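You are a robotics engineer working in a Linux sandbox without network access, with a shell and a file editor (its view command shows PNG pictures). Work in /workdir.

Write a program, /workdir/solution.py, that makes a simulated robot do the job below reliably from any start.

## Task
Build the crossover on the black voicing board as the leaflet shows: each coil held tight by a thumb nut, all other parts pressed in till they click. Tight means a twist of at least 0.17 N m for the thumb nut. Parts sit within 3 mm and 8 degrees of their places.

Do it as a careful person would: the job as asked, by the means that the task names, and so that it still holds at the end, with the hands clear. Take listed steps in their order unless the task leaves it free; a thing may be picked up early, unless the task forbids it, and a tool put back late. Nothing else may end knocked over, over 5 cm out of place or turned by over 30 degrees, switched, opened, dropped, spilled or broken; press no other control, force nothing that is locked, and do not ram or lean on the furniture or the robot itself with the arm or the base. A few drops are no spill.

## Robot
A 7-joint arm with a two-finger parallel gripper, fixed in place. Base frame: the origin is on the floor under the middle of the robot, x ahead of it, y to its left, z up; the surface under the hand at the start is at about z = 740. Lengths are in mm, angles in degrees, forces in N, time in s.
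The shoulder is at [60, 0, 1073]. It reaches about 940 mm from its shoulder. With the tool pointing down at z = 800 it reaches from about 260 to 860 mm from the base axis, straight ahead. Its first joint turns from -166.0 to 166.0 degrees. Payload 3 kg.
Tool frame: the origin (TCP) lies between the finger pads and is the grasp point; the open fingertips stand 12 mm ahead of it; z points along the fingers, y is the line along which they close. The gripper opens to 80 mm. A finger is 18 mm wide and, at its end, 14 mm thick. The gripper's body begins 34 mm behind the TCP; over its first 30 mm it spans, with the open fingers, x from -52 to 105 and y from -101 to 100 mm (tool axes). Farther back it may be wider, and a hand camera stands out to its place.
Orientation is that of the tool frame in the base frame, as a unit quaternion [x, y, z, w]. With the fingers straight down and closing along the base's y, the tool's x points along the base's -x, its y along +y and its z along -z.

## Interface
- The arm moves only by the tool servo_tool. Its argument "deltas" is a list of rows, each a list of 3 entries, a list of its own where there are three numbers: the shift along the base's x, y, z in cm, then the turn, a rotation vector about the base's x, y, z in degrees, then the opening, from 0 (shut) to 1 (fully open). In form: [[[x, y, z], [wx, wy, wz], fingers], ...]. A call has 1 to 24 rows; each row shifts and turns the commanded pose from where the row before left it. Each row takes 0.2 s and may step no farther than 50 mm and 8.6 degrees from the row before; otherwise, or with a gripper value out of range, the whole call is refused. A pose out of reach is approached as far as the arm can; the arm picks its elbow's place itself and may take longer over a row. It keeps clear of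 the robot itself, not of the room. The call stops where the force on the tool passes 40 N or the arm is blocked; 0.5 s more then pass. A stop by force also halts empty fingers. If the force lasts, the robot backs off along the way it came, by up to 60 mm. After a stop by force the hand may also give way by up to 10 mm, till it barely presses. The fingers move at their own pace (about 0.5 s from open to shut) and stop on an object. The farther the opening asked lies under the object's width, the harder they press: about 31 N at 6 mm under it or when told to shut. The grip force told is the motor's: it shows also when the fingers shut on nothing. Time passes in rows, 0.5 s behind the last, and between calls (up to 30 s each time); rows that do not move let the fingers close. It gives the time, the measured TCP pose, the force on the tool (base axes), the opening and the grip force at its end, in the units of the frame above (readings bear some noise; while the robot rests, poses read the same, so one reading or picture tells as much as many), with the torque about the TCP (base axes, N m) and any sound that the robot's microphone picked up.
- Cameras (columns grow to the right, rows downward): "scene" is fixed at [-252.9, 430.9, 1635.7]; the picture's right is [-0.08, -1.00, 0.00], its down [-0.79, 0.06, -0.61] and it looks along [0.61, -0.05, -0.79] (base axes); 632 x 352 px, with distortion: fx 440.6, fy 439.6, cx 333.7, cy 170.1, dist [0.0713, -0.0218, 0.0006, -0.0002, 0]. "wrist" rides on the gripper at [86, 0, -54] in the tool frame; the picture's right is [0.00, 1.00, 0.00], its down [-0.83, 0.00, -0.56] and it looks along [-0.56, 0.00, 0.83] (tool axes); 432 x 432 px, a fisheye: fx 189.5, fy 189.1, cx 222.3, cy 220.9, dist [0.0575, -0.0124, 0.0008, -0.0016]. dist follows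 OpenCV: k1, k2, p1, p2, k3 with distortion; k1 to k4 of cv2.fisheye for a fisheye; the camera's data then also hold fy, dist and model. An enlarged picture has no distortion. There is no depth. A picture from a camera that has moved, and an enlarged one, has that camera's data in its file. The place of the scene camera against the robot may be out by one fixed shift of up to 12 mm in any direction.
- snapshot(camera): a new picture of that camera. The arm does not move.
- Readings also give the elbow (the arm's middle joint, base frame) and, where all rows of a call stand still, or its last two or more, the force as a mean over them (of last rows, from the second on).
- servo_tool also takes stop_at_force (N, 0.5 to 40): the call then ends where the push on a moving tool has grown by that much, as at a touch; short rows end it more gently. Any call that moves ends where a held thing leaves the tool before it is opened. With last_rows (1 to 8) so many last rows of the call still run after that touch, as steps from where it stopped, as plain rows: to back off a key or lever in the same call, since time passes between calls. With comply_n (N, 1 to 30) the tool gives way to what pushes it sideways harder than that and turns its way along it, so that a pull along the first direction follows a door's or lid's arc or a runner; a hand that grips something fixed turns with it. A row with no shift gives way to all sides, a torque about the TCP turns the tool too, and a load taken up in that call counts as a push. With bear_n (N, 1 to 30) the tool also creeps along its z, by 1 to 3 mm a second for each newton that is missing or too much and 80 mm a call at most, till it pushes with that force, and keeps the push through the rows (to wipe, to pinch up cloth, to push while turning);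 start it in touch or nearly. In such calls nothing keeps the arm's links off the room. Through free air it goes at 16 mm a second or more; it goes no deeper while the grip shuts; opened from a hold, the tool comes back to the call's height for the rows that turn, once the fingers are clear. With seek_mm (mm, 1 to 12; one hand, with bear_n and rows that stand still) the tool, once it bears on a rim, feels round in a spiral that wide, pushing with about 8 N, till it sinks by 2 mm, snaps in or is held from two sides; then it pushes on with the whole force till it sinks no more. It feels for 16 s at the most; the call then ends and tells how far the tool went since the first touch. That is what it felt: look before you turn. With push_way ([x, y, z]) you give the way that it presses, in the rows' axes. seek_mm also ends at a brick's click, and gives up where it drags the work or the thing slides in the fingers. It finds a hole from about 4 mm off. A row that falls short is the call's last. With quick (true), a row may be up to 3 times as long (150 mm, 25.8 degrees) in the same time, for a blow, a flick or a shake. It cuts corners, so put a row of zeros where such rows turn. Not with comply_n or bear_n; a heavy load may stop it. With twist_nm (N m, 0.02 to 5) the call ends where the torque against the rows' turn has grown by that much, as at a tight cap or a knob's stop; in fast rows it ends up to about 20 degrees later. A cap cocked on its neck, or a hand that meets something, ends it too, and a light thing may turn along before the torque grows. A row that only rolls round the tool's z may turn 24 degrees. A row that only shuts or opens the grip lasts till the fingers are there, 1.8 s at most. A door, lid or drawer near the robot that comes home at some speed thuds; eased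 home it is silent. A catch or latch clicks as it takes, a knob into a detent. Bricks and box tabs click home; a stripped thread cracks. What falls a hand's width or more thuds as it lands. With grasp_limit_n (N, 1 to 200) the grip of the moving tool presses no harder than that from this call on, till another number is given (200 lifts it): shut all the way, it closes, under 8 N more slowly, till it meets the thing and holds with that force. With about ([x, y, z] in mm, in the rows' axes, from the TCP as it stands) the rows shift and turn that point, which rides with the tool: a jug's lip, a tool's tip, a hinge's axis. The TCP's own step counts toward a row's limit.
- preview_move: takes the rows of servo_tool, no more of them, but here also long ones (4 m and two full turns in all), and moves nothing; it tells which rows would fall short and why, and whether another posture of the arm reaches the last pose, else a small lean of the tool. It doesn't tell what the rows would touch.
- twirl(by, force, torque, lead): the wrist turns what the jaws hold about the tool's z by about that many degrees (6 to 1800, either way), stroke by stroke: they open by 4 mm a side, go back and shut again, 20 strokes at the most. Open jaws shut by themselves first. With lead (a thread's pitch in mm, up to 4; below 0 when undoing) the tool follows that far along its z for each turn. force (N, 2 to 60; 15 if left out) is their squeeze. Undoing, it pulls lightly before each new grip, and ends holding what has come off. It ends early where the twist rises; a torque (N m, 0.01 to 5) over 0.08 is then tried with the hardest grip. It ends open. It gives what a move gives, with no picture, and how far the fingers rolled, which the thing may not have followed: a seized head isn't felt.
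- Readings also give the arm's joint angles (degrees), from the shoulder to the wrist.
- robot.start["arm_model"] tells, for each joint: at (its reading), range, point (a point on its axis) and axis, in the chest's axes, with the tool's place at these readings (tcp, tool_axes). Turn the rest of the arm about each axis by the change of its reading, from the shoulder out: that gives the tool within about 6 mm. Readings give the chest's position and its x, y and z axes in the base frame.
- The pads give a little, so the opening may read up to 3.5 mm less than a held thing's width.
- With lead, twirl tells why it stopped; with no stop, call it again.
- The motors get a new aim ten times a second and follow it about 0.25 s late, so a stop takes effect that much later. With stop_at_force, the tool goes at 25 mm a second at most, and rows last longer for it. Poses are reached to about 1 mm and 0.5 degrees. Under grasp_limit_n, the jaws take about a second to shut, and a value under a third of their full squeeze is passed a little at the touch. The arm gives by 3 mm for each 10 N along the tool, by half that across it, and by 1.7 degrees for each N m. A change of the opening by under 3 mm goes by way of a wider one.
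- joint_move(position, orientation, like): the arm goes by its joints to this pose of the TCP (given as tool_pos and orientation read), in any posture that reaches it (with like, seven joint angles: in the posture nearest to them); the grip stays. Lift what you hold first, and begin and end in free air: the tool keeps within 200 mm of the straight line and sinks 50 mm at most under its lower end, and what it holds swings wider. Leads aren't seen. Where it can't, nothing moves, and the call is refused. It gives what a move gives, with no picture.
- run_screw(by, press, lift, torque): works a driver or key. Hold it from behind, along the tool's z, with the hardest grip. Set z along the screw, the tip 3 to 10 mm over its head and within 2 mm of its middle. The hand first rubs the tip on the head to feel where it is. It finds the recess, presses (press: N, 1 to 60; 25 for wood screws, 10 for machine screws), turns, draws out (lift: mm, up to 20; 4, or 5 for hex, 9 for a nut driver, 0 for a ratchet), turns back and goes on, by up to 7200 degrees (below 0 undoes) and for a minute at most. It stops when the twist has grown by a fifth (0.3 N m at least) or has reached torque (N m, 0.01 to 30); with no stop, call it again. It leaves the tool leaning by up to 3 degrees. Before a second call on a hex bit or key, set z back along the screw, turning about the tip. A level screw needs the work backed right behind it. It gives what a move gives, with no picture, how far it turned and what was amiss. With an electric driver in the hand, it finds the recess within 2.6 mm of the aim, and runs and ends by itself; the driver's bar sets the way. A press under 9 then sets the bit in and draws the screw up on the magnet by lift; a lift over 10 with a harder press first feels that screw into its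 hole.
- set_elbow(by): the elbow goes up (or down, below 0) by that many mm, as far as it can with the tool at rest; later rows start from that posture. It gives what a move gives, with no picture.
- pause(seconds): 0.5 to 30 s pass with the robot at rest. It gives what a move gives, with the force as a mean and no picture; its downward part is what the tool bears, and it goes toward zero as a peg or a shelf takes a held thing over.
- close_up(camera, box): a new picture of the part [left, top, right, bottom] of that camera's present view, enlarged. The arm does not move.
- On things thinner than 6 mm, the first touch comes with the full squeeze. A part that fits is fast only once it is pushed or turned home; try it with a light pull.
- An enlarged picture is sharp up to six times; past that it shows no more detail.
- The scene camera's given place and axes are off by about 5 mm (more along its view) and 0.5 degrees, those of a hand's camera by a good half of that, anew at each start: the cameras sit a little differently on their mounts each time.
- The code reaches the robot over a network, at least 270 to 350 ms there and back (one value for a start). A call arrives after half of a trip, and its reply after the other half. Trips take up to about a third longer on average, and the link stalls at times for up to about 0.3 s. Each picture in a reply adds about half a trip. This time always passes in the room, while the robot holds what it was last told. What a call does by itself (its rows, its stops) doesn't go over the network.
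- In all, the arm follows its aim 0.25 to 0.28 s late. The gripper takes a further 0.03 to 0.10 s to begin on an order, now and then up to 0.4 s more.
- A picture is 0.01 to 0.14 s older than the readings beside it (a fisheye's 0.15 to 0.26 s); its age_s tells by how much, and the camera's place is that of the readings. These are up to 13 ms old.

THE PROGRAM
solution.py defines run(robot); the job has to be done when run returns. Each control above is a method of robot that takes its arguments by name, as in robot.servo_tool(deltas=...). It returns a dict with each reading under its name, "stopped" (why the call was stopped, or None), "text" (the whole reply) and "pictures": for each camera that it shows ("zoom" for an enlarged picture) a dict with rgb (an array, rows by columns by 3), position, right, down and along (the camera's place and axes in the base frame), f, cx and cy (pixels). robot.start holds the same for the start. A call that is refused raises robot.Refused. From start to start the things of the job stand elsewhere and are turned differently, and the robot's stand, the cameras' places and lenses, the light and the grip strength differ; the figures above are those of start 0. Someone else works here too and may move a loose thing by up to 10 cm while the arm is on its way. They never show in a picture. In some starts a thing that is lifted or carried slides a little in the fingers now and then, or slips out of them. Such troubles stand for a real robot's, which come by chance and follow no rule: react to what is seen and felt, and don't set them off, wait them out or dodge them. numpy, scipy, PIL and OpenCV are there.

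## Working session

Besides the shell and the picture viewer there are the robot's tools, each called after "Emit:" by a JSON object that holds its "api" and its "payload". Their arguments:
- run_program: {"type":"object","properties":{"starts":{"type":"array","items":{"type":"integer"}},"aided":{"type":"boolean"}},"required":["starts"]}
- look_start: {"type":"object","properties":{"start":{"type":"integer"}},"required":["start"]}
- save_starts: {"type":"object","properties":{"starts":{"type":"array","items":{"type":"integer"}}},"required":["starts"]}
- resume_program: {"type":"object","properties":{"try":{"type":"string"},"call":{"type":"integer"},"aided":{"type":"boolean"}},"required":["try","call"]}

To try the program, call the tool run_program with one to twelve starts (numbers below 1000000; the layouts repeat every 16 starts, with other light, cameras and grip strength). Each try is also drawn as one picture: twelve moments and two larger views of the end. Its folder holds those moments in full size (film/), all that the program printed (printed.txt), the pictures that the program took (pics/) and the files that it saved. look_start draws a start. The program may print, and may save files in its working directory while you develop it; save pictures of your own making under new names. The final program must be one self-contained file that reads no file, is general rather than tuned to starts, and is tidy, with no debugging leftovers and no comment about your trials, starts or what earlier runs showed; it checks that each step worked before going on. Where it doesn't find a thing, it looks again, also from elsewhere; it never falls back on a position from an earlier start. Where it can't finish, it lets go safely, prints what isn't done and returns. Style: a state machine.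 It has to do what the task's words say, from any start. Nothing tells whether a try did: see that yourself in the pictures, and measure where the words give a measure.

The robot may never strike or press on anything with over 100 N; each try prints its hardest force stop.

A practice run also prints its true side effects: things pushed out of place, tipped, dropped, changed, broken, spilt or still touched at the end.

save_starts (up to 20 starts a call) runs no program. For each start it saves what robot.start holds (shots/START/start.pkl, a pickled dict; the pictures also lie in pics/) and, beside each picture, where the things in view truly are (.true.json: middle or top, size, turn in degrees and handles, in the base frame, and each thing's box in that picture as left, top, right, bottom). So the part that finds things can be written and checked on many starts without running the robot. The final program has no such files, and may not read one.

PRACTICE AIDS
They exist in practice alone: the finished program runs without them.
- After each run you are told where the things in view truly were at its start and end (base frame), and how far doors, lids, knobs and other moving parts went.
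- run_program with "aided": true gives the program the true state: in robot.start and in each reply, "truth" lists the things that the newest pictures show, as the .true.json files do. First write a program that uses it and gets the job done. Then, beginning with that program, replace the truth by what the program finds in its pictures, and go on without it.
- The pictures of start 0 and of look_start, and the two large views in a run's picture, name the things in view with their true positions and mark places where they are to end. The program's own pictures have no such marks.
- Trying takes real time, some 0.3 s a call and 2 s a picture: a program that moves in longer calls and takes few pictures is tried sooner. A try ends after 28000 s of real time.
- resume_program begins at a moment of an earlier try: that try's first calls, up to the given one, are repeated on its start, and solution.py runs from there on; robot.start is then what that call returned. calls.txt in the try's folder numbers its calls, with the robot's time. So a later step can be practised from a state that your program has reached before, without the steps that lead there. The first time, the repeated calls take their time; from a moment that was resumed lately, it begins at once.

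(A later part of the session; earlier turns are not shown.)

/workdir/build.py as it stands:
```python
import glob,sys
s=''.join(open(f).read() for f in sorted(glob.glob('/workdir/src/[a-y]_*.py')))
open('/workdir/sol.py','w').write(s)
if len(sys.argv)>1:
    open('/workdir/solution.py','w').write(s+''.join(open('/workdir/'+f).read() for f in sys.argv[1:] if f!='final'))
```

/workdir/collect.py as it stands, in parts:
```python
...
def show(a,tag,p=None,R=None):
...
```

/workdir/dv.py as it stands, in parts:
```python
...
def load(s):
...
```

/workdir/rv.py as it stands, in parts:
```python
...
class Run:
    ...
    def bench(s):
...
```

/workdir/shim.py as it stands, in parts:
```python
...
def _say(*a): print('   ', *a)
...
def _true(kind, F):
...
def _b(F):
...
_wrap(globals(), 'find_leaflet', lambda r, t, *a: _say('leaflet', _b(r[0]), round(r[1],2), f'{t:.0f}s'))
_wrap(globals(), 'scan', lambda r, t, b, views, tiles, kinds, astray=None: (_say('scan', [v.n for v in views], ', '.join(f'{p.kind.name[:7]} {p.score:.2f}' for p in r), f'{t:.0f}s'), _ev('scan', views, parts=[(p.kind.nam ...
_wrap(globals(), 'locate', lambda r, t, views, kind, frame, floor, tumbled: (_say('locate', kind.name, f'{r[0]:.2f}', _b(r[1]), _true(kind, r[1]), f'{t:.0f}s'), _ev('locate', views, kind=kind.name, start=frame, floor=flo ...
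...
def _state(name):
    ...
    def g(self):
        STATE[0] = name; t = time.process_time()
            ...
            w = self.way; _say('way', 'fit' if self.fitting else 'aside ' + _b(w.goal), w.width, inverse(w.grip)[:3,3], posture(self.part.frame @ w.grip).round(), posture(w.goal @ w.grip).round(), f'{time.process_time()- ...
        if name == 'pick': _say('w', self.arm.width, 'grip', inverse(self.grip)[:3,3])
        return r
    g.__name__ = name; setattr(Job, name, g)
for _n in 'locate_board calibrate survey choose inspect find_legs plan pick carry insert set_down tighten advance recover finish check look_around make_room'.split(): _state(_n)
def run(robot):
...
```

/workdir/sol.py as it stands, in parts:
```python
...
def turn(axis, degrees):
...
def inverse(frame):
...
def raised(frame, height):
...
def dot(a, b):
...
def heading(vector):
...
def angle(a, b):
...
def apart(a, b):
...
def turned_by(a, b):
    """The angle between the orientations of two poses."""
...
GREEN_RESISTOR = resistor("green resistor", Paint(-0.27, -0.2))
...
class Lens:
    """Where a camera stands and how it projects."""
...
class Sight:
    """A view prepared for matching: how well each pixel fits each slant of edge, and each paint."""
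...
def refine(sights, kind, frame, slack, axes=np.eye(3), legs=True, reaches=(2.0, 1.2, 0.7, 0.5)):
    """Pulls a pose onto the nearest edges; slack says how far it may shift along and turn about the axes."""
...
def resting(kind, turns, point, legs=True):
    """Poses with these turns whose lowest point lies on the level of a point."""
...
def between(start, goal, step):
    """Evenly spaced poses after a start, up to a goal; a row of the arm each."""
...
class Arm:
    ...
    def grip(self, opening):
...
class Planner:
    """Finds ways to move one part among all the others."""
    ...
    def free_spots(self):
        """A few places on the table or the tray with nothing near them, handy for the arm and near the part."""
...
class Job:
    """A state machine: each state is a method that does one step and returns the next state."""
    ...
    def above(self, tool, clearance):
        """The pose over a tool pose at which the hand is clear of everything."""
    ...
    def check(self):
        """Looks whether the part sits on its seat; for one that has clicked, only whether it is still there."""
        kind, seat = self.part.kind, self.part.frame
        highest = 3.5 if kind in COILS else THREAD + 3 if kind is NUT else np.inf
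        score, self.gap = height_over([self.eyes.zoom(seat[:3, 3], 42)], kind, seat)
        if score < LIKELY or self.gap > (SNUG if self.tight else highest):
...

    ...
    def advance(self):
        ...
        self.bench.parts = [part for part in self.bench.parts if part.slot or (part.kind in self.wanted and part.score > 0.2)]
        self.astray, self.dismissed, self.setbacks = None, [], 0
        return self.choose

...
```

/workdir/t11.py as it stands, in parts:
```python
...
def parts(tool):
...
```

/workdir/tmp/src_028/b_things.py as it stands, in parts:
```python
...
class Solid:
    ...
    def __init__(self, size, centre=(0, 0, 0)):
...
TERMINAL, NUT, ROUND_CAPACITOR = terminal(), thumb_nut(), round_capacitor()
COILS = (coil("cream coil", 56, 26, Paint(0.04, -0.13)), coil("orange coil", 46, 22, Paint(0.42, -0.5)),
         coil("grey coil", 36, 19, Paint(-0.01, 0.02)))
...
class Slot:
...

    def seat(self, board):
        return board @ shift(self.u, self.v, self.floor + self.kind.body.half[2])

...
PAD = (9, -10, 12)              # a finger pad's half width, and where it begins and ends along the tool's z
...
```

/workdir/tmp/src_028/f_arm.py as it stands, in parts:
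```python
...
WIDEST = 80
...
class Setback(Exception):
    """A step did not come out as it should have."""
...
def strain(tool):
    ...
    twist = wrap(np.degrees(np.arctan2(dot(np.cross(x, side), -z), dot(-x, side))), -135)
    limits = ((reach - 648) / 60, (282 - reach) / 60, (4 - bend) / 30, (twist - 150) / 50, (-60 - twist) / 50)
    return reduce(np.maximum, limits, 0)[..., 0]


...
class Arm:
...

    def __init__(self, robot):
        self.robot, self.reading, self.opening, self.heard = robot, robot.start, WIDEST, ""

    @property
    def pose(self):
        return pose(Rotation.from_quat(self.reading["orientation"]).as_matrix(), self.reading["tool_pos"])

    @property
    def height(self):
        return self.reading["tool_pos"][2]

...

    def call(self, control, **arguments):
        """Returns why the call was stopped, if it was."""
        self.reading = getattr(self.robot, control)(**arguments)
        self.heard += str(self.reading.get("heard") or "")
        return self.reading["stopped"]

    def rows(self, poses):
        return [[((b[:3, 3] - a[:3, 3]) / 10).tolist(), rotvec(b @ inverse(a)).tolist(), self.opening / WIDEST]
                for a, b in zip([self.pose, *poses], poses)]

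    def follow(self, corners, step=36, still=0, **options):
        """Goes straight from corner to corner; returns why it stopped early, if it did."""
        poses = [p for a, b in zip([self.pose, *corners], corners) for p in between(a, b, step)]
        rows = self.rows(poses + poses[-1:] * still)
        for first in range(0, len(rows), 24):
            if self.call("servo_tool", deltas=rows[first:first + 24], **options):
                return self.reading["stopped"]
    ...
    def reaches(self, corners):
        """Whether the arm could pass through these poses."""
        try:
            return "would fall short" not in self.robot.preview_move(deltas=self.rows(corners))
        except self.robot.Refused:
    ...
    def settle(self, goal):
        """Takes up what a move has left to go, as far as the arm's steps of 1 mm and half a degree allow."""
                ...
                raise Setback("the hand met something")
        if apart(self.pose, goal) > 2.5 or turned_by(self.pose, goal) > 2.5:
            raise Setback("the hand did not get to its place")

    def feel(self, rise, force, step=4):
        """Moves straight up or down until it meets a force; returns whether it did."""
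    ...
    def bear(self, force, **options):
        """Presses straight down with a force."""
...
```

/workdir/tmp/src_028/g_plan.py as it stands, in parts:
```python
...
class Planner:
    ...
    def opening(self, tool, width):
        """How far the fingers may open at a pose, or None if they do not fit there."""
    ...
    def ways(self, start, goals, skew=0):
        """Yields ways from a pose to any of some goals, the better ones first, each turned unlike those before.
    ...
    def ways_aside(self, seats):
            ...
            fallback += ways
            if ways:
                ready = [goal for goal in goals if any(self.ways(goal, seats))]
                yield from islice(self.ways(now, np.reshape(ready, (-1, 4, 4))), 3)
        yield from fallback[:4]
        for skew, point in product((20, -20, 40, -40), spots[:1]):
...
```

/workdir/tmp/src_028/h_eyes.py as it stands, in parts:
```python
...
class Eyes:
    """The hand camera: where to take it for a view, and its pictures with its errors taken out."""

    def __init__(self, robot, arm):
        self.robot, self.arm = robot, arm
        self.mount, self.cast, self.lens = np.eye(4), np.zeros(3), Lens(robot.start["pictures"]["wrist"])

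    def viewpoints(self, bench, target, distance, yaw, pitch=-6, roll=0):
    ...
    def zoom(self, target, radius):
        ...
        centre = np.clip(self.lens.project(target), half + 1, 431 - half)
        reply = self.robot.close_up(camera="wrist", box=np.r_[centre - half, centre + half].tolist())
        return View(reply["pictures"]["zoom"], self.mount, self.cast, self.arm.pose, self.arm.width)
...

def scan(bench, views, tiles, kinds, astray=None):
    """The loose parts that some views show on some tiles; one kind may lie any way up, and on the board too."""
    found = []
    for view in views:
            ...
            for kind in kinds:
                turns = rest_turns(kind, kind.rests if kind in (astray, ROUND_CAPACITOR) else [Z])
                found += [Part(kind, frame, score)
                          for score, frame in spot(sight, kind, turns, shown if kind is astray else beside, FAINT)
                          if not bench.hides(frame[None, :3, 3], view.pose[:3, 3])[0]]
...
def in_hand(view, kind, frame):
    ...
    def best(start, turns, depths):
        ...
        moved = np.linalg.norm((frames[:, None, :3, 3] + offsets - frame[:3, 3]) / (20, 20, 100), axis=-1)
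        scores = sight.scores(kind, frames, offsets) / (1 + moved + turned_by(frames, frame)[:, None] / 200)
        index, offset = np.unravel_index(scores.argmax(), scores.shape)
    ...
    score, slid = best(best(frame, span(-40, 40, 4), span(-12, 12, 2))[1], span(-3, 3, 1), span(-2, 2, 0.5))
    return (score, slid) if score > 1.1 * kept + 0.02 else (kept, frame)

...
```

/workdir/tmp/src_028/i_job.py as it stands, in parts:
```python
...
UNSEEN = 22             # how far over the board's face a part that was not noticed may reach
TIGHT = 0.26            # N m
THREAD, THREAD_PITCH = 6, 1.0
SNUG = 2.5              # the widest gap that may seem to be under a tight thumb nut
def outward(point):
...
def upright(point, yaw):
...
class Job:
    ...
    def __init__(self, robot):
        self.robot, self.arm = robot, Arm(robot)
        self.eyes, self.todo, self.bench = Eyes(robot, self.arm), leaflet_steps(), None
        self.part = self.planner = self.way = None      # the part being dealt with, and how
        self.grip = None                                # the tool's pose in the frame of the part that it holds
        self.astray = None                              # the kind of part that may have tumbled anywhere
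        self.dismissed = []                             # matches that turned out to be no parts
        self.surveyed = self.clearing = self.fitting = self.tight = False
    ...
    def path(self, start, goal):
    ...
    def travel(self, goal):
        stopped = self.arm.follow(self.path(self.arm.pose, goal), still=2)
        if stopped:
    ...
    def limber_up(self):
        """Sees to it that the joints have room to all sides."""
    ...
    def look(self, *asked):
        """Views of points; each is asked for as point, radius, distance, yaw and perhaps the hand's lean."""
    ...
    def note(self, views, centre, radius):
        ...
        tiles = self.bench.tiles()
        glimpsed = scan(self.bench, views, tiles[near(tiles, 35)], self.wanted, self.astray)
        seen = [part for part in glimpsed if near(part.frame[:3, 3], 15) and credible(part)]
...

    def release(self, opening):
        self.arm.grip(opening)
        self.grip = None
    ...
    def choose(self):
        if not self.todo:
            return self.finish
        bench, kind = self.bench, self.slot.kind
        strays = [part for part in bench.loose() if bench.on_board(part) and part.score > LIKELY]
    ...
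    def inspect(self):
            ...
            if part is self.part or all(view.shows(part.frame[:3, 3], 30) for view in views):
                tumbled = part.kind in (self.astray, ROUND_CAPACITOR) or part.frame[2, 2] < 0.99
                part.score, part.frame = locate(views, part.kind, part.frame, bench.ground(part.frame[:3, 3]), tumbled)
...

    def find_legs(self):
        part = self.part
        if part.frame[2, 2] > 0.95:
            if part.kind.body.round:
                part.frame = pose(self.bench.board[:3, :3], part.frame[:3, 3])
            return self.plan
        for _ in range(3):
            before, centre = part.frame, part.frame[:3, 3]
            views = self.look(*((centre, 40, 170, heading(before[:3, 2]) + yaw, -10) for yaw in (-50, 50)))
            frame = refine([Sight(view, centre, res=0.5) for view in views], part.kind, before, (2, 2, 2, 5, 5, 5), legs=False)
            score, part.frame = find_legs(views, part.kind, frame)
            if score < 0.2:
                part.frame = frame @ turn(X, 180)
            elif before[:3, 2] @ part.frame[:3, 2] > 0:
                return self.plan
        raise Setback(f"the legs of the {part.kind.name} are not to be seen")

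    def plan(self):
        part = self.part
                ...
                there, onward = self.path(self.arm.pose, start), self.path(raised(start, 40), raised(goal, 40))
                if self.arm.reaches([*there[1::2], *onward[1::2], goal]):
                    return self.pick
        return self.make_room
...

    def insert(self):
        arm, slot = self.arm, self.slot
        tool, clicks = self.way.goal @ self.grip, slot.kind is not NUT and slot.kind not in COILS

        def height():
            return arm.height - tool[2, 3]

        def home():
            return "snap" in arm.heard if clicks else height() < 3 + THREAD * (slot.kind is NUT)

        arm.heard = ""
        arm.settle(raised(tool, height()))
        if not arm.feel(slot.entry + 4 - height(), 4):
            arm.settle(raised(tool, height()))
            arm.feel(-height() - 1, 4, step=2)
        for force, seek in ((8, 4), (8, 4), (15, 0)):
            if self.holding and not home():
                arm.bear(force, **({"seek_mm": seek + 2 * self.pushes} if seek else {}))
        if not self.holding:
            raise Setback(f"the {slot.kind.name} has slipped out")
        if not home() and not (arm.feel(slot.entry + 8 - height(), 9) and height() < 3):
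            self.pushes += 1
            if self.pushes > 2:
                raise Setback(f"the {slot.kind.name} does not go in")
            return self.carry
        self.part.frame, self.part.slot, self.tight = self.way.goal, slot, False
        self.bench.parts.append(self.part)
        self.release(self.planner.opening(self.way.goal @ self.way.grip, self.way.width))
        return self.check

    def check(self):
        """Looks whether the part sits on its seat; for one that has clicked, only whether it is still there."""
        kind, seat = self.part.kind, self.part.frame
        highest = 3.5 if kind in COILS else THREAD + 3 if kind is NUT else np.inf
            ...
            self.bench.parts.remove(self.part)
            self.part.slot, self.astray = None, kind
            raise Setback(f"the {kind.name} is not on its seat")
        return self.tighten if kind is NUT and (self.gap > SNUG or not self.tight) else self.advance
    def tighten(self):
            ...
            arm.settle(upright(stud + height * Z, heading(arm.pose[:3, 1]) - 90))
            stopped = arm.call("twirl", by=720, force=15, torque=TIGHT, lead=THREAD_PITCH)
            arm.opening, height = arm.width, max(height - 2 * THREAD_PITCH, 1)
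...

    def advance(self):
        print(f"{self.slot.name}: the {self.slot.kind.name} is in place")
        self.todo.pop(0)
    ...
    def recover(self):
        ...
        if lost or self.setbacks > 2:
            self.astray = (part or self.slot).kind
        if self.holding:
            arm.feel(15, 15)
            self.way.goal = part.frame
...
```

```bash
cd /workdir && python3 - <<'E'
def edit(p,*pairs):
    s=open(p).read()
    for a,b in pairs:
        assert s.count(a)==1,(p,a,s.count(a))
        s=s.replace(a,b)
    open(p,'w').write(s)
edit('src/b_things.py',
('''    def seat(self, board):
''','''    @property
    def clicks(self):
        return self.kind not in (NUT, *COILS)

    def seat(self, board):
'''))
edit('src/f_arm.py',
('''    limits = ((reach - 648) / 60, (282 - reach) / 60, (4 - bend) / 30, (twist - 150) / 50, (-60 - twist) / 50)
''','''    roll = angle(side, out - dot(out, z) * z)[..., None]
    limits = ((reach - 648) / 60, (282 - reach) / 60, (4 - bend) / 30, (roll - 60) / 45, (twist - 150) / 50, (-60 - twist) / 50)
'''),
('''        self.robot, self.reading, self.opening, self.heard = robot, robot.start, WIDEST, ""
''','''        self.robot, self.reading, self.opening = robot, robot.start, WIDEST
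        self.clicks = 0         # parts heard to click in, less those heard to come loose
        self.balked = []        # poses that the arm did not get to
'''),
('''    def call(self, control, **arguments):
        """Returns why the call was stopped, if it was."""
        self.reading = getattr(self.robot, control)(**arguments)
        self.heard += str(self.reading.get("heard") or "")
        return self.reading["stopped"]
''','''    def ask(self, control, **arguments):
        reply = getattr(self.robot, control)(**arguments)
        heard = str(reply.get("heard"))
        self.clicks += heard.count("snap") - heard.count("pop")
        return reply

    def call(self, control, **arguments):
        """Returns why the call was stopped, if it was."""
        self.reading = self.ask(control, **arguments)
        return self.reading["stopped"]
'''),
('''                return self.reading["stopped"]
        return None
''','''                return self.reading["stopped"]
            if "out of reach" in self.reading["text"] and apart(self.pose, poses[min(first + 23, len(poses) - 1)]) > 25:
                self.balk(corners[-1])
        return None

    def balk(self, goal):
        self.balked.append(goal)
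        raise Setback("the hand did not get to its place")

    def balks_at(self, tool):
        return any(apart(tool, goal) < 100 and turned_by(tool, goal) < 20 for goal in self.balked)
'''),
('''self.robot.preview_move(deltas=self.rows(corners))''','''self.ask("preview_move", deltas=self.rows(corners))'''),
('''turned_by(self.pose, goal) > 2.5:
            raise Setback("the hand did not get to its place")''','''turned_by(self.pose, goal) > 2.5:
            self.balk(goal)'''))
edit('src/g_plan.py',
('''            if ways:
                ready = [goal for goal in goals if any(self.ways(goal, seats))]
                yield from islice(self.ways(now, np.reshape(ready, (-1, 4, 4))), 3)
''','''            ready = [goal for goal in goals if ways and any(self.ways(goal, seats))]
            if ready:
                yield from islice(self.ways(now, np.array(ready)), 3)
'''))
edit('src/h_eyes.py',
('''    def __init__(self, robot, arm):
        self.robot, self.arm = robot, arm
        self.mount, self.cast, self.lens = np.eye(4), np.zeros(3), Lens(robot.start["pictures"]["wrist"])
''','''    def __init__(self, arm):
        self.arm, self.lens = arm, Lens(arm.reading["pictures"]["wrist"])
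        self.mount, self.cast = np.eye(4), np.zeros(3)
'''),
('self.robot.close_up(camera=','self.arm.ask("close_up", camera='),
('''def scan(bench, views, tiles, kinds, astray=None):
    """The loose parts that some views show on some tiles; one kind may lie any way up, and on the board too."""
''','''def scan(bench, views, tiles, kinds, dropped):
    """The loose parts that some views show on some tiles; dropped kinds may lie any way up, and on the board too."""
'''),
('kind.rests if kind in (astray, ROUND_CAPACITOR) else [Z]','kind.rests if kind in (*dropped, ROUND_CAPACITOR) else [Z]'),
('shown if kind is astray else beside','shown if kind in dropped else beside'),
('turned_by(frames, frame)[:, None] / 200','turned_by(frames, frame)[:, None] / 120'),
('score > 1.1 * kept + 0.02','score > 1.15 * kept + 0.03'))
edit('src/i_job.py',
('Eyes(robot, self.arm)','Eyes(self.arm)'),
('''        self.astray = None                              # the kind of part that may have tumbled anywhere
''','''        self.astray = None                              # the kind of part that is being searched for
        self.dropped = set()                            # the kinds of parts that may have tumbled anywhere
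'''),
('''self.arm.follow(self.path(self.arm.pose, goal), still=2)''','''self.arm.follow(self.path(self.arm.pose, goal), step=22 if self.holding else 36, still=2)'''),
('self.wanted, self.astray)','self.wanted, self.dropped)'),
('''    def release(self, opening):
''','''    def legs_in_sight(self, yaw):
        """Looks at the part in question from around a direction, and turns its pose to where its legs show."""
        part, centre = self.part, self.part.frame[:3, 3]
        views = self.look(*((centre, 40, 170, yaw + side, -10) for side in (-50, 50)))
        frame = refine([Sight(view, centre, res=0.5) for view in views], part.kind, part.frame, (2, 2, 2, 5, 5, 5), legs=False)
        score, turned = find_legs(views, part.kind, frame)
        part.frame = turned if score > 0.2 else frame
        return score > 0.2

    def release(self, opening):
'''),
('''        if not self.todo:
            return self.finish
''','''        if self.arm.clicks < len(self.clicked):
            return self.press
        if not self.todo:
            return self.finish
'''),
('''    @property
    def holding(self):
''','''    @property
    def clicked(self):
        return [part for part in self.bench.parts if part.slot and part.slot.clicks]

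    @property
    def holding(self):
'''),
('part.kind in (self.astray, ROUND_CAPACITOR) or part.frame[2, 2] < 0.99','part.kind in (*self.dropped, ROUND_CAPACITOR)'),
('''                if self.arm.reaches([*there[1::2], *onward[1::2], goal]):
''','''                if not any(map(self.arm.balks_at, (start, goal))) and self.arm.reaches([*there[1::2], *onward[1::2], goal]):
'''),
('''            self.part.slot, self.astray = None, kind
''','''            self.part.slot, self.astray = None, kind
'''),
('''            self.astray = (part or self.slot).kind
''','''            self.astray = (part or self.slot).kind
        self.dropped |= {self.astray} - {None}
'''),
('force=15, torque=TIGHT','force=25, torque=TIGHT'))
p='src/i_job.py'; s=open(p).read()
a=s.index("    def find_legs(self):"); b=s.index("    def plan(self):")
s=s[:a]+'''    def find_legs(self):
        """Tells which way a capacitor's legs point; one that stands and shows none has them in the tray's holes."""
        part, centre = self.part, self.part.frame[:3, 3]
        if abs(part.frame[2, 2]) > 0.95:
            if not (part.kind in self.dropped and self.legs_in_sight(outward(centre)) and part.frame[2, 2] < 0):
                along = (self.bench.board if part.kind.body.round else part.frame)[:3, 0]
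                part.frame = pose(position=centre) @ turn(Z, heading(along))
            return self.plan
        for _ in range(3):
            top = part.frame[:3, 2]
            if not self.legs_in_sight(heading(top)):
                part.frame = part.frame @ turn(X, 180)
            elif top @ part.frame[:3, 2] > 0:
                return self.plan
        raise Setback(f"the legs of the {part.kind.name} are not to be seen")

'''+s[b:]
a=s.index("    def insert(self):"); b=s.index("    def check(self):")
s=s[:a]+'''    def insert(self):
        arm, slot = self.arm, self.slot
        tool, clicks = self.way.goal @ self.grip, arm.clicks

        def height():
            return arm.height - tool[2, 3]

        def home():
            return arm.clicks > clicks if slot.clicks else height() < 3 + THREAD * (slot.kind is NUT)

        arm.settle(raised(tool, height()))
        if not arm.feel(slot.entry + 4 - height(), 4):
            arm.settle(raised(tool, height()))
            arm.feel(-height() - 1, 4, step=2)
        if slot.clicks and home():
            arm.bear(8)
        for force, seek in ((8, 4), (8, 4), (PRESS, 0)):
            if self.holding and not home():
                arm.bear(force, **({"seek_mm": seek + 2 * self.pushes} if seek else {}))
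        if not self.holding:
            raise Setback(f"the {slot.kind.name} has slipped out")
        if not home():
            self.pushes += 1
            if self.pushes > 2:
                raise Setback(f"the {slot.kind.name} does not go in")
            arm.follow([raised(arm.pose, slot.entry + 4)], step=4)
            return self.carry
        self.part.frame, self.part.slot, self.tight = self.way.goal, slot, False
        self.bench.parts.append(self.part)
        self.release(self.planner.opening(self.way.goal @ self.way.grip, self.way.width))
        return self.check

'''+s[b:]
s=s.replace('''    def advance(self):
''','''    def press(self):
        """Presses on the fitted parts with the fingertips, the latest first, till the one that came loose clicks again."""
        arm = self.arm
        for part in reversed(self.clicked):
            if arm.clicks < len(self.clicked):
                top = part.frame[:3, 3] + Z * (part.kind.body.half[2] + PAD[2])
                over = upright(top + 12 * Z, outward(top) + 45)
                arm.opening = 0
                self.limber_up()
                self.travel(over)
                arm.settle(over)
                if not arm.feel(-18, 4):
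                    raise Setback(f"the {part.kind.name} is not to be felt at {part.slot.name}")
                arm.bear(PRESS)
                arm.follow([over], step=6)
        arm.clicks = len(self.clicked)
        return self.choose

    def advance(self):
''').replace('''TIGHT = 0.26            # N m
''','''PRESS = 16              # N
TIGHT = 0.26            # N m
''')
open(p,'w').write(s)
E
sed -i 's/kinds, astray=None: (/kinds, astray: (/; s/astray=astray and astray.name/astray=[k.name for k in astray]/; s/tighten advance recover/tighten press advance recover/' shim.py
python3 build.py; time (python3 t_job.py 0 1 2 3 4 5 6 7 > tmp/o1 2>&1 & python3 t_job.py 8 9 10 11 12 13 14 15 > tmp/o2 2>&1; wait); cat tmp/o1 tmp/o2
```

```text
0 R2:a L3:none C4:a 50s 215
1 L3:none 21s 215
2 C5:a! 32s 216
3 C4:a! C5:a! 46s 221
4  22s 221
5 R1:a C5:! 31s 221
6 C5:none 13s 221
7 C5:none 18s 221
8  23s 219
9 C5:none 22s 219
10 HIGH:a C4:a 47s 225
11 C4:a! 35s 225
12 C4:! C5:none 21s 225
13 C4:a! 34s 225
14 C5:a! 29s 225
15 C4:a C5:none 28s 225
real	5m4.981s
user	7m49.938s
sys	0m5.387s
```

```bash
cd /workdir && cat > ed.py <<'E'
def edit(p,*pairs):
    s=open(p).read()
    for a,b in pairs:
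        assert s.count(a)==1,(p,a,s.count(a))
        s=s.replace(a,b)
    open(p,'w').write(s)
E
python3 - <<'E'
from ed import edit
edit('src/i_job.py',
('''        """Looks whether the part sits on its seat; for one that has clicked, only whether it is still there."""
        kind, seat = self.part.kind, self.part.frame
        highest = 3.5 if kind in COILS else THREAD + 3 if kind is NUT else np.inf
''','''        """Looks whether a part that gives no click sits on its seat."""
        if self.slot.clicks:
            return self.advance
        kind, seat = self.part.kind, self.part.frame
        highest = THREAD + 3 if kind is NUT else 3.5
'''),
('''                if not arm.feel(-18, 4):
''','''                if not arm.feel(-18, 4):
                    self.bench.parts.remove(part)
                    self.todo.insert(0, part.slot)
                    self.astray = part.kind
'''),
('''        self.astray, self.dismissed, self.setbacks = None, [], 0
''','''        self.part, self.astray, self.dismissed, self.setbacks = None, None, [], 0
'''),
('''            self.astray = (part or self.slot).kind
''','''            self.astray = part.kind if part else self.todo[0].kind if self.todo else None
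'''))
edit('shim.py',("        if name == 'pick': _say","        if name == 'insert' and self.part.slot: _say('seat', _true(self.part.kind, self.part.frame))\n        if name == 'pick': _say"))
E
cat > drops.py <<'E'


# ======================= induced drops (practice only)
def PRE(job):
    import zlib
    seed = zlib.crc32(job.robot.start['pictures']['scene']['rgb'].tobytes()); rng = np.random.default_rng(seed); done = set()
    carry, plan, insert = Job.carry, Job.plan, Job.insert
    def my_carry(self):
        key = len(self.todo)
        if key not in done:
            done.add(key)
            if rng.random() < 0.17:
                arm = self.arm; path = self.path(arm.pose, self.above(self.way.goal @ self.grip, 16)); k = int(rng.integers(3, len(path) - 1))
                poses = [p for a, b in zip([arm.pose, *path[:k]], path[:k + 1]) for p in between(a, b, 22)]
                rows = arm.rows(poses)
                for r in rows[-2:]: r[2] = min(1, (arm.width + 8) / 80)
                for i in range(len(rows) % 24 - 24, len(rows), 24):
                    if rows[max(i, 0):i + 24]: arm.call('servo_tool', deltas=rows[max(i, 0):i + 24])
                _say('INDUCED DROP', self.part.kind.name, _b(arm.pose @ inverse(self.grip)))
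                arm.follow([raised(arm.pose, 30)]); arm.grip(0)
                _say('fell', _true(self.part.kind, arm.pose))
                raise Setback('induced drop')
        return carry(self)
    def my_plan(self):
        if seed % 3 == 0 and 'roll' not in done and self.part.kind is GREEN_RESISTOR:
            done.add('roll'); P = self.planner = Planner(self.bench, self.part); self.limber_up()
            for point in P.free_spots():
                for self.way in islice(P.ways(self.part.frame, resting(self.part.kind, turn(Z, np.arange(0, 360, 30)) @ turn(X, 90), point)), 1):
                    _say('INDUCED ROLL'); self.fitting = False; return self.pick
        return plan(self)
    def my_insert(self):
        r = insert(self)
        if self.part.slot and self.slot.clicks and ('pop', len(self.todo)) not in done and rng.random() < 0.08:
            done.add(('pop', len(self.todo))); _say('INDUCED DOUBT'); self.arm.clicks -= 1
        return r
    my_carry.__name__, my_plan.__name__, my_insert.__name__ = 'carry', 'plan', 'insert'
    Job.carry, Job.plan, Job.insert = my_carry, my_plan, my_insert
E
python3 build.py shim.py drops.py && sed -n '/    def recover/,/    def finish/p' sol.py; python3 - <<'E'
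import pickle,zlib
for s in range(16):
    d=pickle.load(open(f'/workdir/shots/{s}/start.pkl','rb')); print(s,zlib.crc32(d['pictures']['scene']['rgb'].tobytes())%3,end='; ')
E
```

```text
    def recover(self):
        """Frees the hand, then goes to see what the trouble has left."""
        arm, part, lost = self.arm, self.part, self.grip is not None
        if not self.surveyed:
            return self.locate_board
        if lost or self.setbacks > 2:
            self.astray = part.kind if part else self.todo[0].kind if self.todo else None
        self.dropped |= {self.astray} - {None}
        if self.holding:
            arm.feel(15, 15)
            self.way.goal = part.frame
            return self.set_down
        self.release(36 if part and part.kind is NUT and part.slot else arm.width + 6 * (arm.opening == 0))
        if part and part.slot:
            return self.check
        return self.survey if lost or not part else self.look_around

    def finish(self):
0 1; 1 0; 2 2; 3 0; 4 1; 5 0; 6 1; 7 2; 8 1; 9 1; 10 2; 11 0; 12 0; 13 0; 14 2; 15 0; 
```

```bash
cd /workdir && ls && wc -l src/*.py && cat drops.py && cat shim.py
```

```text
ba.py
ba2.py
ba3.py
build.py
coarse.py
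collect.py
dev.py
drops.py
dv.py
ed.py
lay.py
lib0.py
lib1.py
mklay.py
mkprobe.py
mont.py
pics
runs
rv.py
shim.py
shots
sol.py
solution.py
src
start0
sweep.py
t1.py
t10.py
t11.py
t2.py
t3.py
t4.py
t5.py
t6.py
t7.py
t8.py
t9.py
t_cal.py
t_close.py
t_col.py
t_dims.py
t_hand.py
t_job.py
t_plan.py
t_survey.py
tmp
  118 src/a_geometry.py
  270 src/b_things.py
  151 src/c_view.py
  228 src/d_match.py
  111 src/e_bench.py
  170 src/f_arm.py
  142 src/g_plan.py
   94 src/h_eyes.py
  460 src/i_job.py
 1744 total


# ======================= induced drops (practice only)
def PRE(job):
    import zlib
    seed = zlib.crc32(job.robot.start['pictures']['scene']['rgb'].tobytes()); rng = np.random.default_rng(seed); done = set()
    carry, plan, insert = Job.carry, Job.plan, Job.insert
    def my_carry(self):
        key = len(self.todo)
        if key not in done:
            done.add(key)
            if rng.random() < 0.17:
                arm = self.arm; path = self.path(arm.pose, self.above(self.way.goal @ self.grip, 16)); k = int(rng.integers(3, len(path) - 1))
                poses = [p for a, b in zip([arm.pose, *path[:k]], path[:k + 1]) for p in between(a, b, 22)]
                rows = arm.rows(poses)
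                for r in rows[-2:]: r[2] = min(1, (arm.width + 8) / 80)
                for i in range(len(rows) % 24 - 24, len(rows), 24):
                    if rows[max(i, 0):i + 24]: arm.call('servo_tool', deltas=rows[max(i, 0):i + 24])
                _say('INDUCED DROP', self.part.kind.name, _b(arm.pose @ inverse(self.grip)))
                arm.follow([raised(arm.pose, 30)]); arm.grip(0)
                _say('fell', _true(self.part.kind, arm.pose))
                raise Setback('induced drop')
        return carry(self)
    def my_plan(self):
        if seed % 3 == 0 and 'roll' not in done and self.part.kind is GREEN_RESISTOR:
            done.add('roll'); P = self.planner = Planner(self.bench, self.part); self.limber_up()
            for point in P.free_spots():
                for self.way in islice(P.ways(self.part.frame, resting(self.part.kind, turn(Z, np.arange(0, 360, 30)) @ turn(X, 90), point)), 1):
                    _say('INDUCED ROLL'); self.fitting = False; return self.pick
        return plan(self)
    def my_insert(self):
        r = insert(self)
        if self.part.slot and self.slot.clicks and ('pop', len(self.todo)) not in done and rng.random() < 0.08:
            done.add(('pop', len(self.todo))); _say('INDUCED DOUBT'); self.arm.clicks -= 1
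        return r
    my_carry.__name__, my_plan.__name__, my_insert.__name__ = 'carry', 'plan', 'insert'
    Job.carry, Job.plan, Job.insert = my_carry, my_plan, my_insert


# ======================= dev shim
import sys, time, pickle, traceback, resource
np.set_printoptions(precision=2, suppress=True, linewidth=200)
LOG = dict(views=[], events=[]); TRUTH = [[]]; T0 = time.time()
WALL, ROBOT_S = 110 * 60, 5200
class Abort(BaseException): pass
def _say(*a): print('   ', *a)
def _wrap(owner, name, after):
    f = getattr(owner, name) if not isinstance(owner, dict) else owner[name]
    def g(*a, **k):
        t = time.process_time(); r = f(*a, **k); after(r, time.process_time() - t, *a, **k); return r
    g.__name__ = name
    if isinstance(owner, dict): owner[name] = g
    else: setattr(owner, name, g)
class Proxy:
    def __init__(s, r): s.r, s.start, s.Refused, s.text = r, r.start, r.Refused, ''
    def __getattr__(s, n):
        f = getattr(s.r, n)
        def g(**k):
            if time.time() - T0 > WALL or JOB.arm.reading.get('time_s', 0) > ROBOT_S: raise Abort()
            try: d = f(**k)
            except s.r.Refused as e: _say('refused', n, str(e)[:200]); raise
            if d.get('truth'): TRUTH[0] = d['truth']
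            s.text = d.get('text', ''); return d
        return g
def _true(kind, F):
    ts = [t for t in TRUTH[0] if t['name'] == kind.name]
    if not ts: return ''
    c = place(F, [0, 0, -3.5 * bool(kind.pitch)]); t = min(ts, key=lambda t: np.linalg.norm(t['centre'] - c))
    return f"TRUE {(inverse(JOB.bench.board)[:3,:3] @ (t['centre'] - c)).round(1)} yaw {wrap(t['yaw'] - heading(F[:3,0])):.0f} tilt {t['tilt']}"
_V0 = View.__init__
def _v(self, picture, *a, **k):
    _V0(self, picture, *a, **k); self.n = len(LOG['views']); LOG['views'].append(dict(pic=picture, tool=self.tool, opening=self.opening))
View.__init__ = _v
def _b(F):
    B = inverse(JOB.bench.board) @ F
    return f'{B[:3,3].round(1)} yaw {heading(B[:3,0]):.0f} tilt {angle(B[:3,2],Z):.0f}'
def _ev(tag, views, **k): LOG['events'].append(dict(tag=tag, views=[v.n for v in views], truth=TRUTH[0], **k))
_wrap(globals(), 'calibrate', lambda r, t, views, b: (_say('cal', r[0][:3,3], heading(r[0][:3,0]).round(2), r[1][:3,3], rotvec(r[1]), round(r[2],3), f'{t:.0f}s'), _ev('cal', views, board=b)))
_wrap(globals(), 'find_board', lambda r, t, *a: _say('board', r[0][:3,3], heading(r[0][:3,0]).round(1), round(r[1],2)))
_wrap(globals(), 'find_leaflet', lambda r, t, *a: _say('leaflet', _b(r[0]), round(r[1],2), f'{t:.0f}s'))
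_wrap(globals(), 'scan', lambda r, t, b, views, tiles, kinds, astray: (_say('scan', [v.n for v in views], ', '.join(f'{p.kind.name[:7]} {p.score:.2f}' for p in r), f'{t:.0f}s'), _ev('scan', views, parts=[(p.kind.name, p.frame, p.score) for p in r], astray=[k.name for k in astray])))
_wrap(globals(), 'locate', lambda r, t, views, kind, frame, floor, tumbled: (_say('locate', kind.name, f'{r[0]:.2f}', _b(r[1]), _true(kind, r[1]), f'{t:.0f}s'), _ev('locate', views, kind=kind.name, start=frame, floor=floor, tumbled=tumbled, frame=r[1], score=r[0])))
_wrap(globals(), 'find_legs', lambda r, t, views, kind, frame: (_say('legs', f'{r[0]:.2f}', _b(r[1]), 'x', r[1][:3,0], _true(kind, r[1])), _ev('legs', views, kind=kind.name, start=frame, frame=r[1], score=r[0])))
def _ih(r, t, view, kind, frame):
    T = inverse(view.tool); _say('hand', view.n, f'{r[0]:.2f}', (T @ r[1])[:3,3] - (T @ frame)[:3,3], rotvec(T @ r[1] @ inverse(T @ frame)), _true(kind, r[1]), '| expected', _true(kind, frame) if r[1] is not frame else '')
    _ev('hand', [view], kind=kind.name, start=frame, frame=r[1], score=r[0])
_wrap(globals(), 'in_hand', _ih)
_wrap(globals(), 'height_over', lambda r, t, views, kind, seat: (_say('check', views[0].n, f'{r[0]:.2f}', r[1], _true(kind, seat)), _ev('check', views, kind=kind.name, start=seat, frame=raised(seat, r[1]), score=r[0])))
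def _re(r, t, arm, corners):
    if not r: _say('unreachable', posture(corners[-1]).round(), strain(np.array(corners)).max().round(2), np.round(arm.reading['joint angles']), arm.robot.text[18:130])
_wrap(Arm, 'reaches', _re)
STATE = ['']; LOW = [9999, 0]
def _call(r, t, arm, control, **k):
    d = arm.reading; j = JOB; LOW[0] = min(LOW[0], d['elbow'][2]); LOW[1] = max(LOW[1], arm.drift)
    if control == 'joint_move': _say('unwound', np.round(d['joint angles']), r or '')
    elif control == 'twirl': _say('  twirl', k['by'], d.get('fingers rolled'), arm.pose[:3,3] - j.slot.seat(j.bench.board)[:3,3], d.get('heard') or '', _true(NUT, j.slot.seat(j.bench.board)), (r or '')[:70])
    elif 'bear_n' in k or r or d.get('heard') or VERBOSE or 'out of reach' in d['text']:
        ref = j.way.goal @ j.grip if j.grip is not None else None
        e = (inverse(j.bench.board)[:3,:3] @ (arm.pose[:3,3] - ref[:3,3]), rotvec(arm.pose @ inverse(ref)).round(1)) if ref is not None else (arm.pose[:3,3],)
        _say(' ', control[:5], len(k.get('deltas', [])), *[f'{x}={k[x]}' for x in ('bear_n','seek_mm') if x in k], *e, 'F', d.get('mean force', d['contact_force']), 'w', d['gripper_width'], d.get('heard') or '',
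             'SHORT' * ('out of reach' in d['text']), (r or '').replace('the force on the tool changed by as much as was asked','FORCE').replace('stopped in ','').split(';')[0][:90])
_wrap(Arm, 'call', _call)
VERBOSE = False
def _state(name):
    f = getattr(Job, name)
    def g(self):
        STATE[0] = name; t = time.process_time()
        if name not in ('choose', 'check', 'plan', 'carry', 'advance'): print(f'> {name} t={self.arm.reading["time_s"]:.0f} j3={self.arm.reading["joint angles"][2]:.0f}')
        try: r = f(self)
        except ValueError: traceback.print_exc(file=sys.stdout); raise
        if name == 'plan' and r.__name__ == 'pick':
            w = self.way; _say('way', 'fit' if self.fitting else 'aside ' + _b(w.goal), w.width, inverse(w.grip)[:3,3], posture(self.part.frame @ w.grip).round(), posture(w.goal @ w.grip).round(), f'{time.process_time()-t:.0f}s')
        if name == 'insert' and self.part.slot: _say('seat', _true(self.part.kind, self.part.frame))
        if name == 'pick': _say('w', self.arm.width, 'grip', inverse(self.grip)[:3,3])
        return r
    g.__name__ = name; setattr(Job, name, g)
for _n in 'locate_board calibrate survey choose inspect find_legs plan pick carry insert set_down tighten press advance recover finish check look_around make_room'.split(): _state(_n)
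def run(robot):
    global JOB
    out = sys.stdout; sys.stdout = open('log.txt', 'w', buffering=1)
    if 'BEFORE' in globals(): BEFORE(robot)
    JOB = Job(Proxy(robot))
    try:
        if 'PRE' in globals(): PRE(JOB)
        JOB.run()
    except (Exception, Abort): traceback.print_exc(file=sys.stdout); print('CRASH', file=out)
    b = JOB.bench
    pickle.dump(dict(events=LOG['events'], board=b and b.board, leaflet=b and b.leaflet, mount=JOB.eyes.mount, cast=JOB.eyes.cast,
        parts=b and [(p.kind.name, p.frame, p.score, p.slot and p.slot.name) for p in b.parts], views=LOG['views']), open('data.pkl', 'wb'))
    print('left', len(JOB.todo), 'cpu', round(time.process_time()), 'min', round((time.time() - T0) / 60), 'MB', resource.getrusage(0).ru_maxrss // 1024, 'elbow,j3', LOW, file=out)
```

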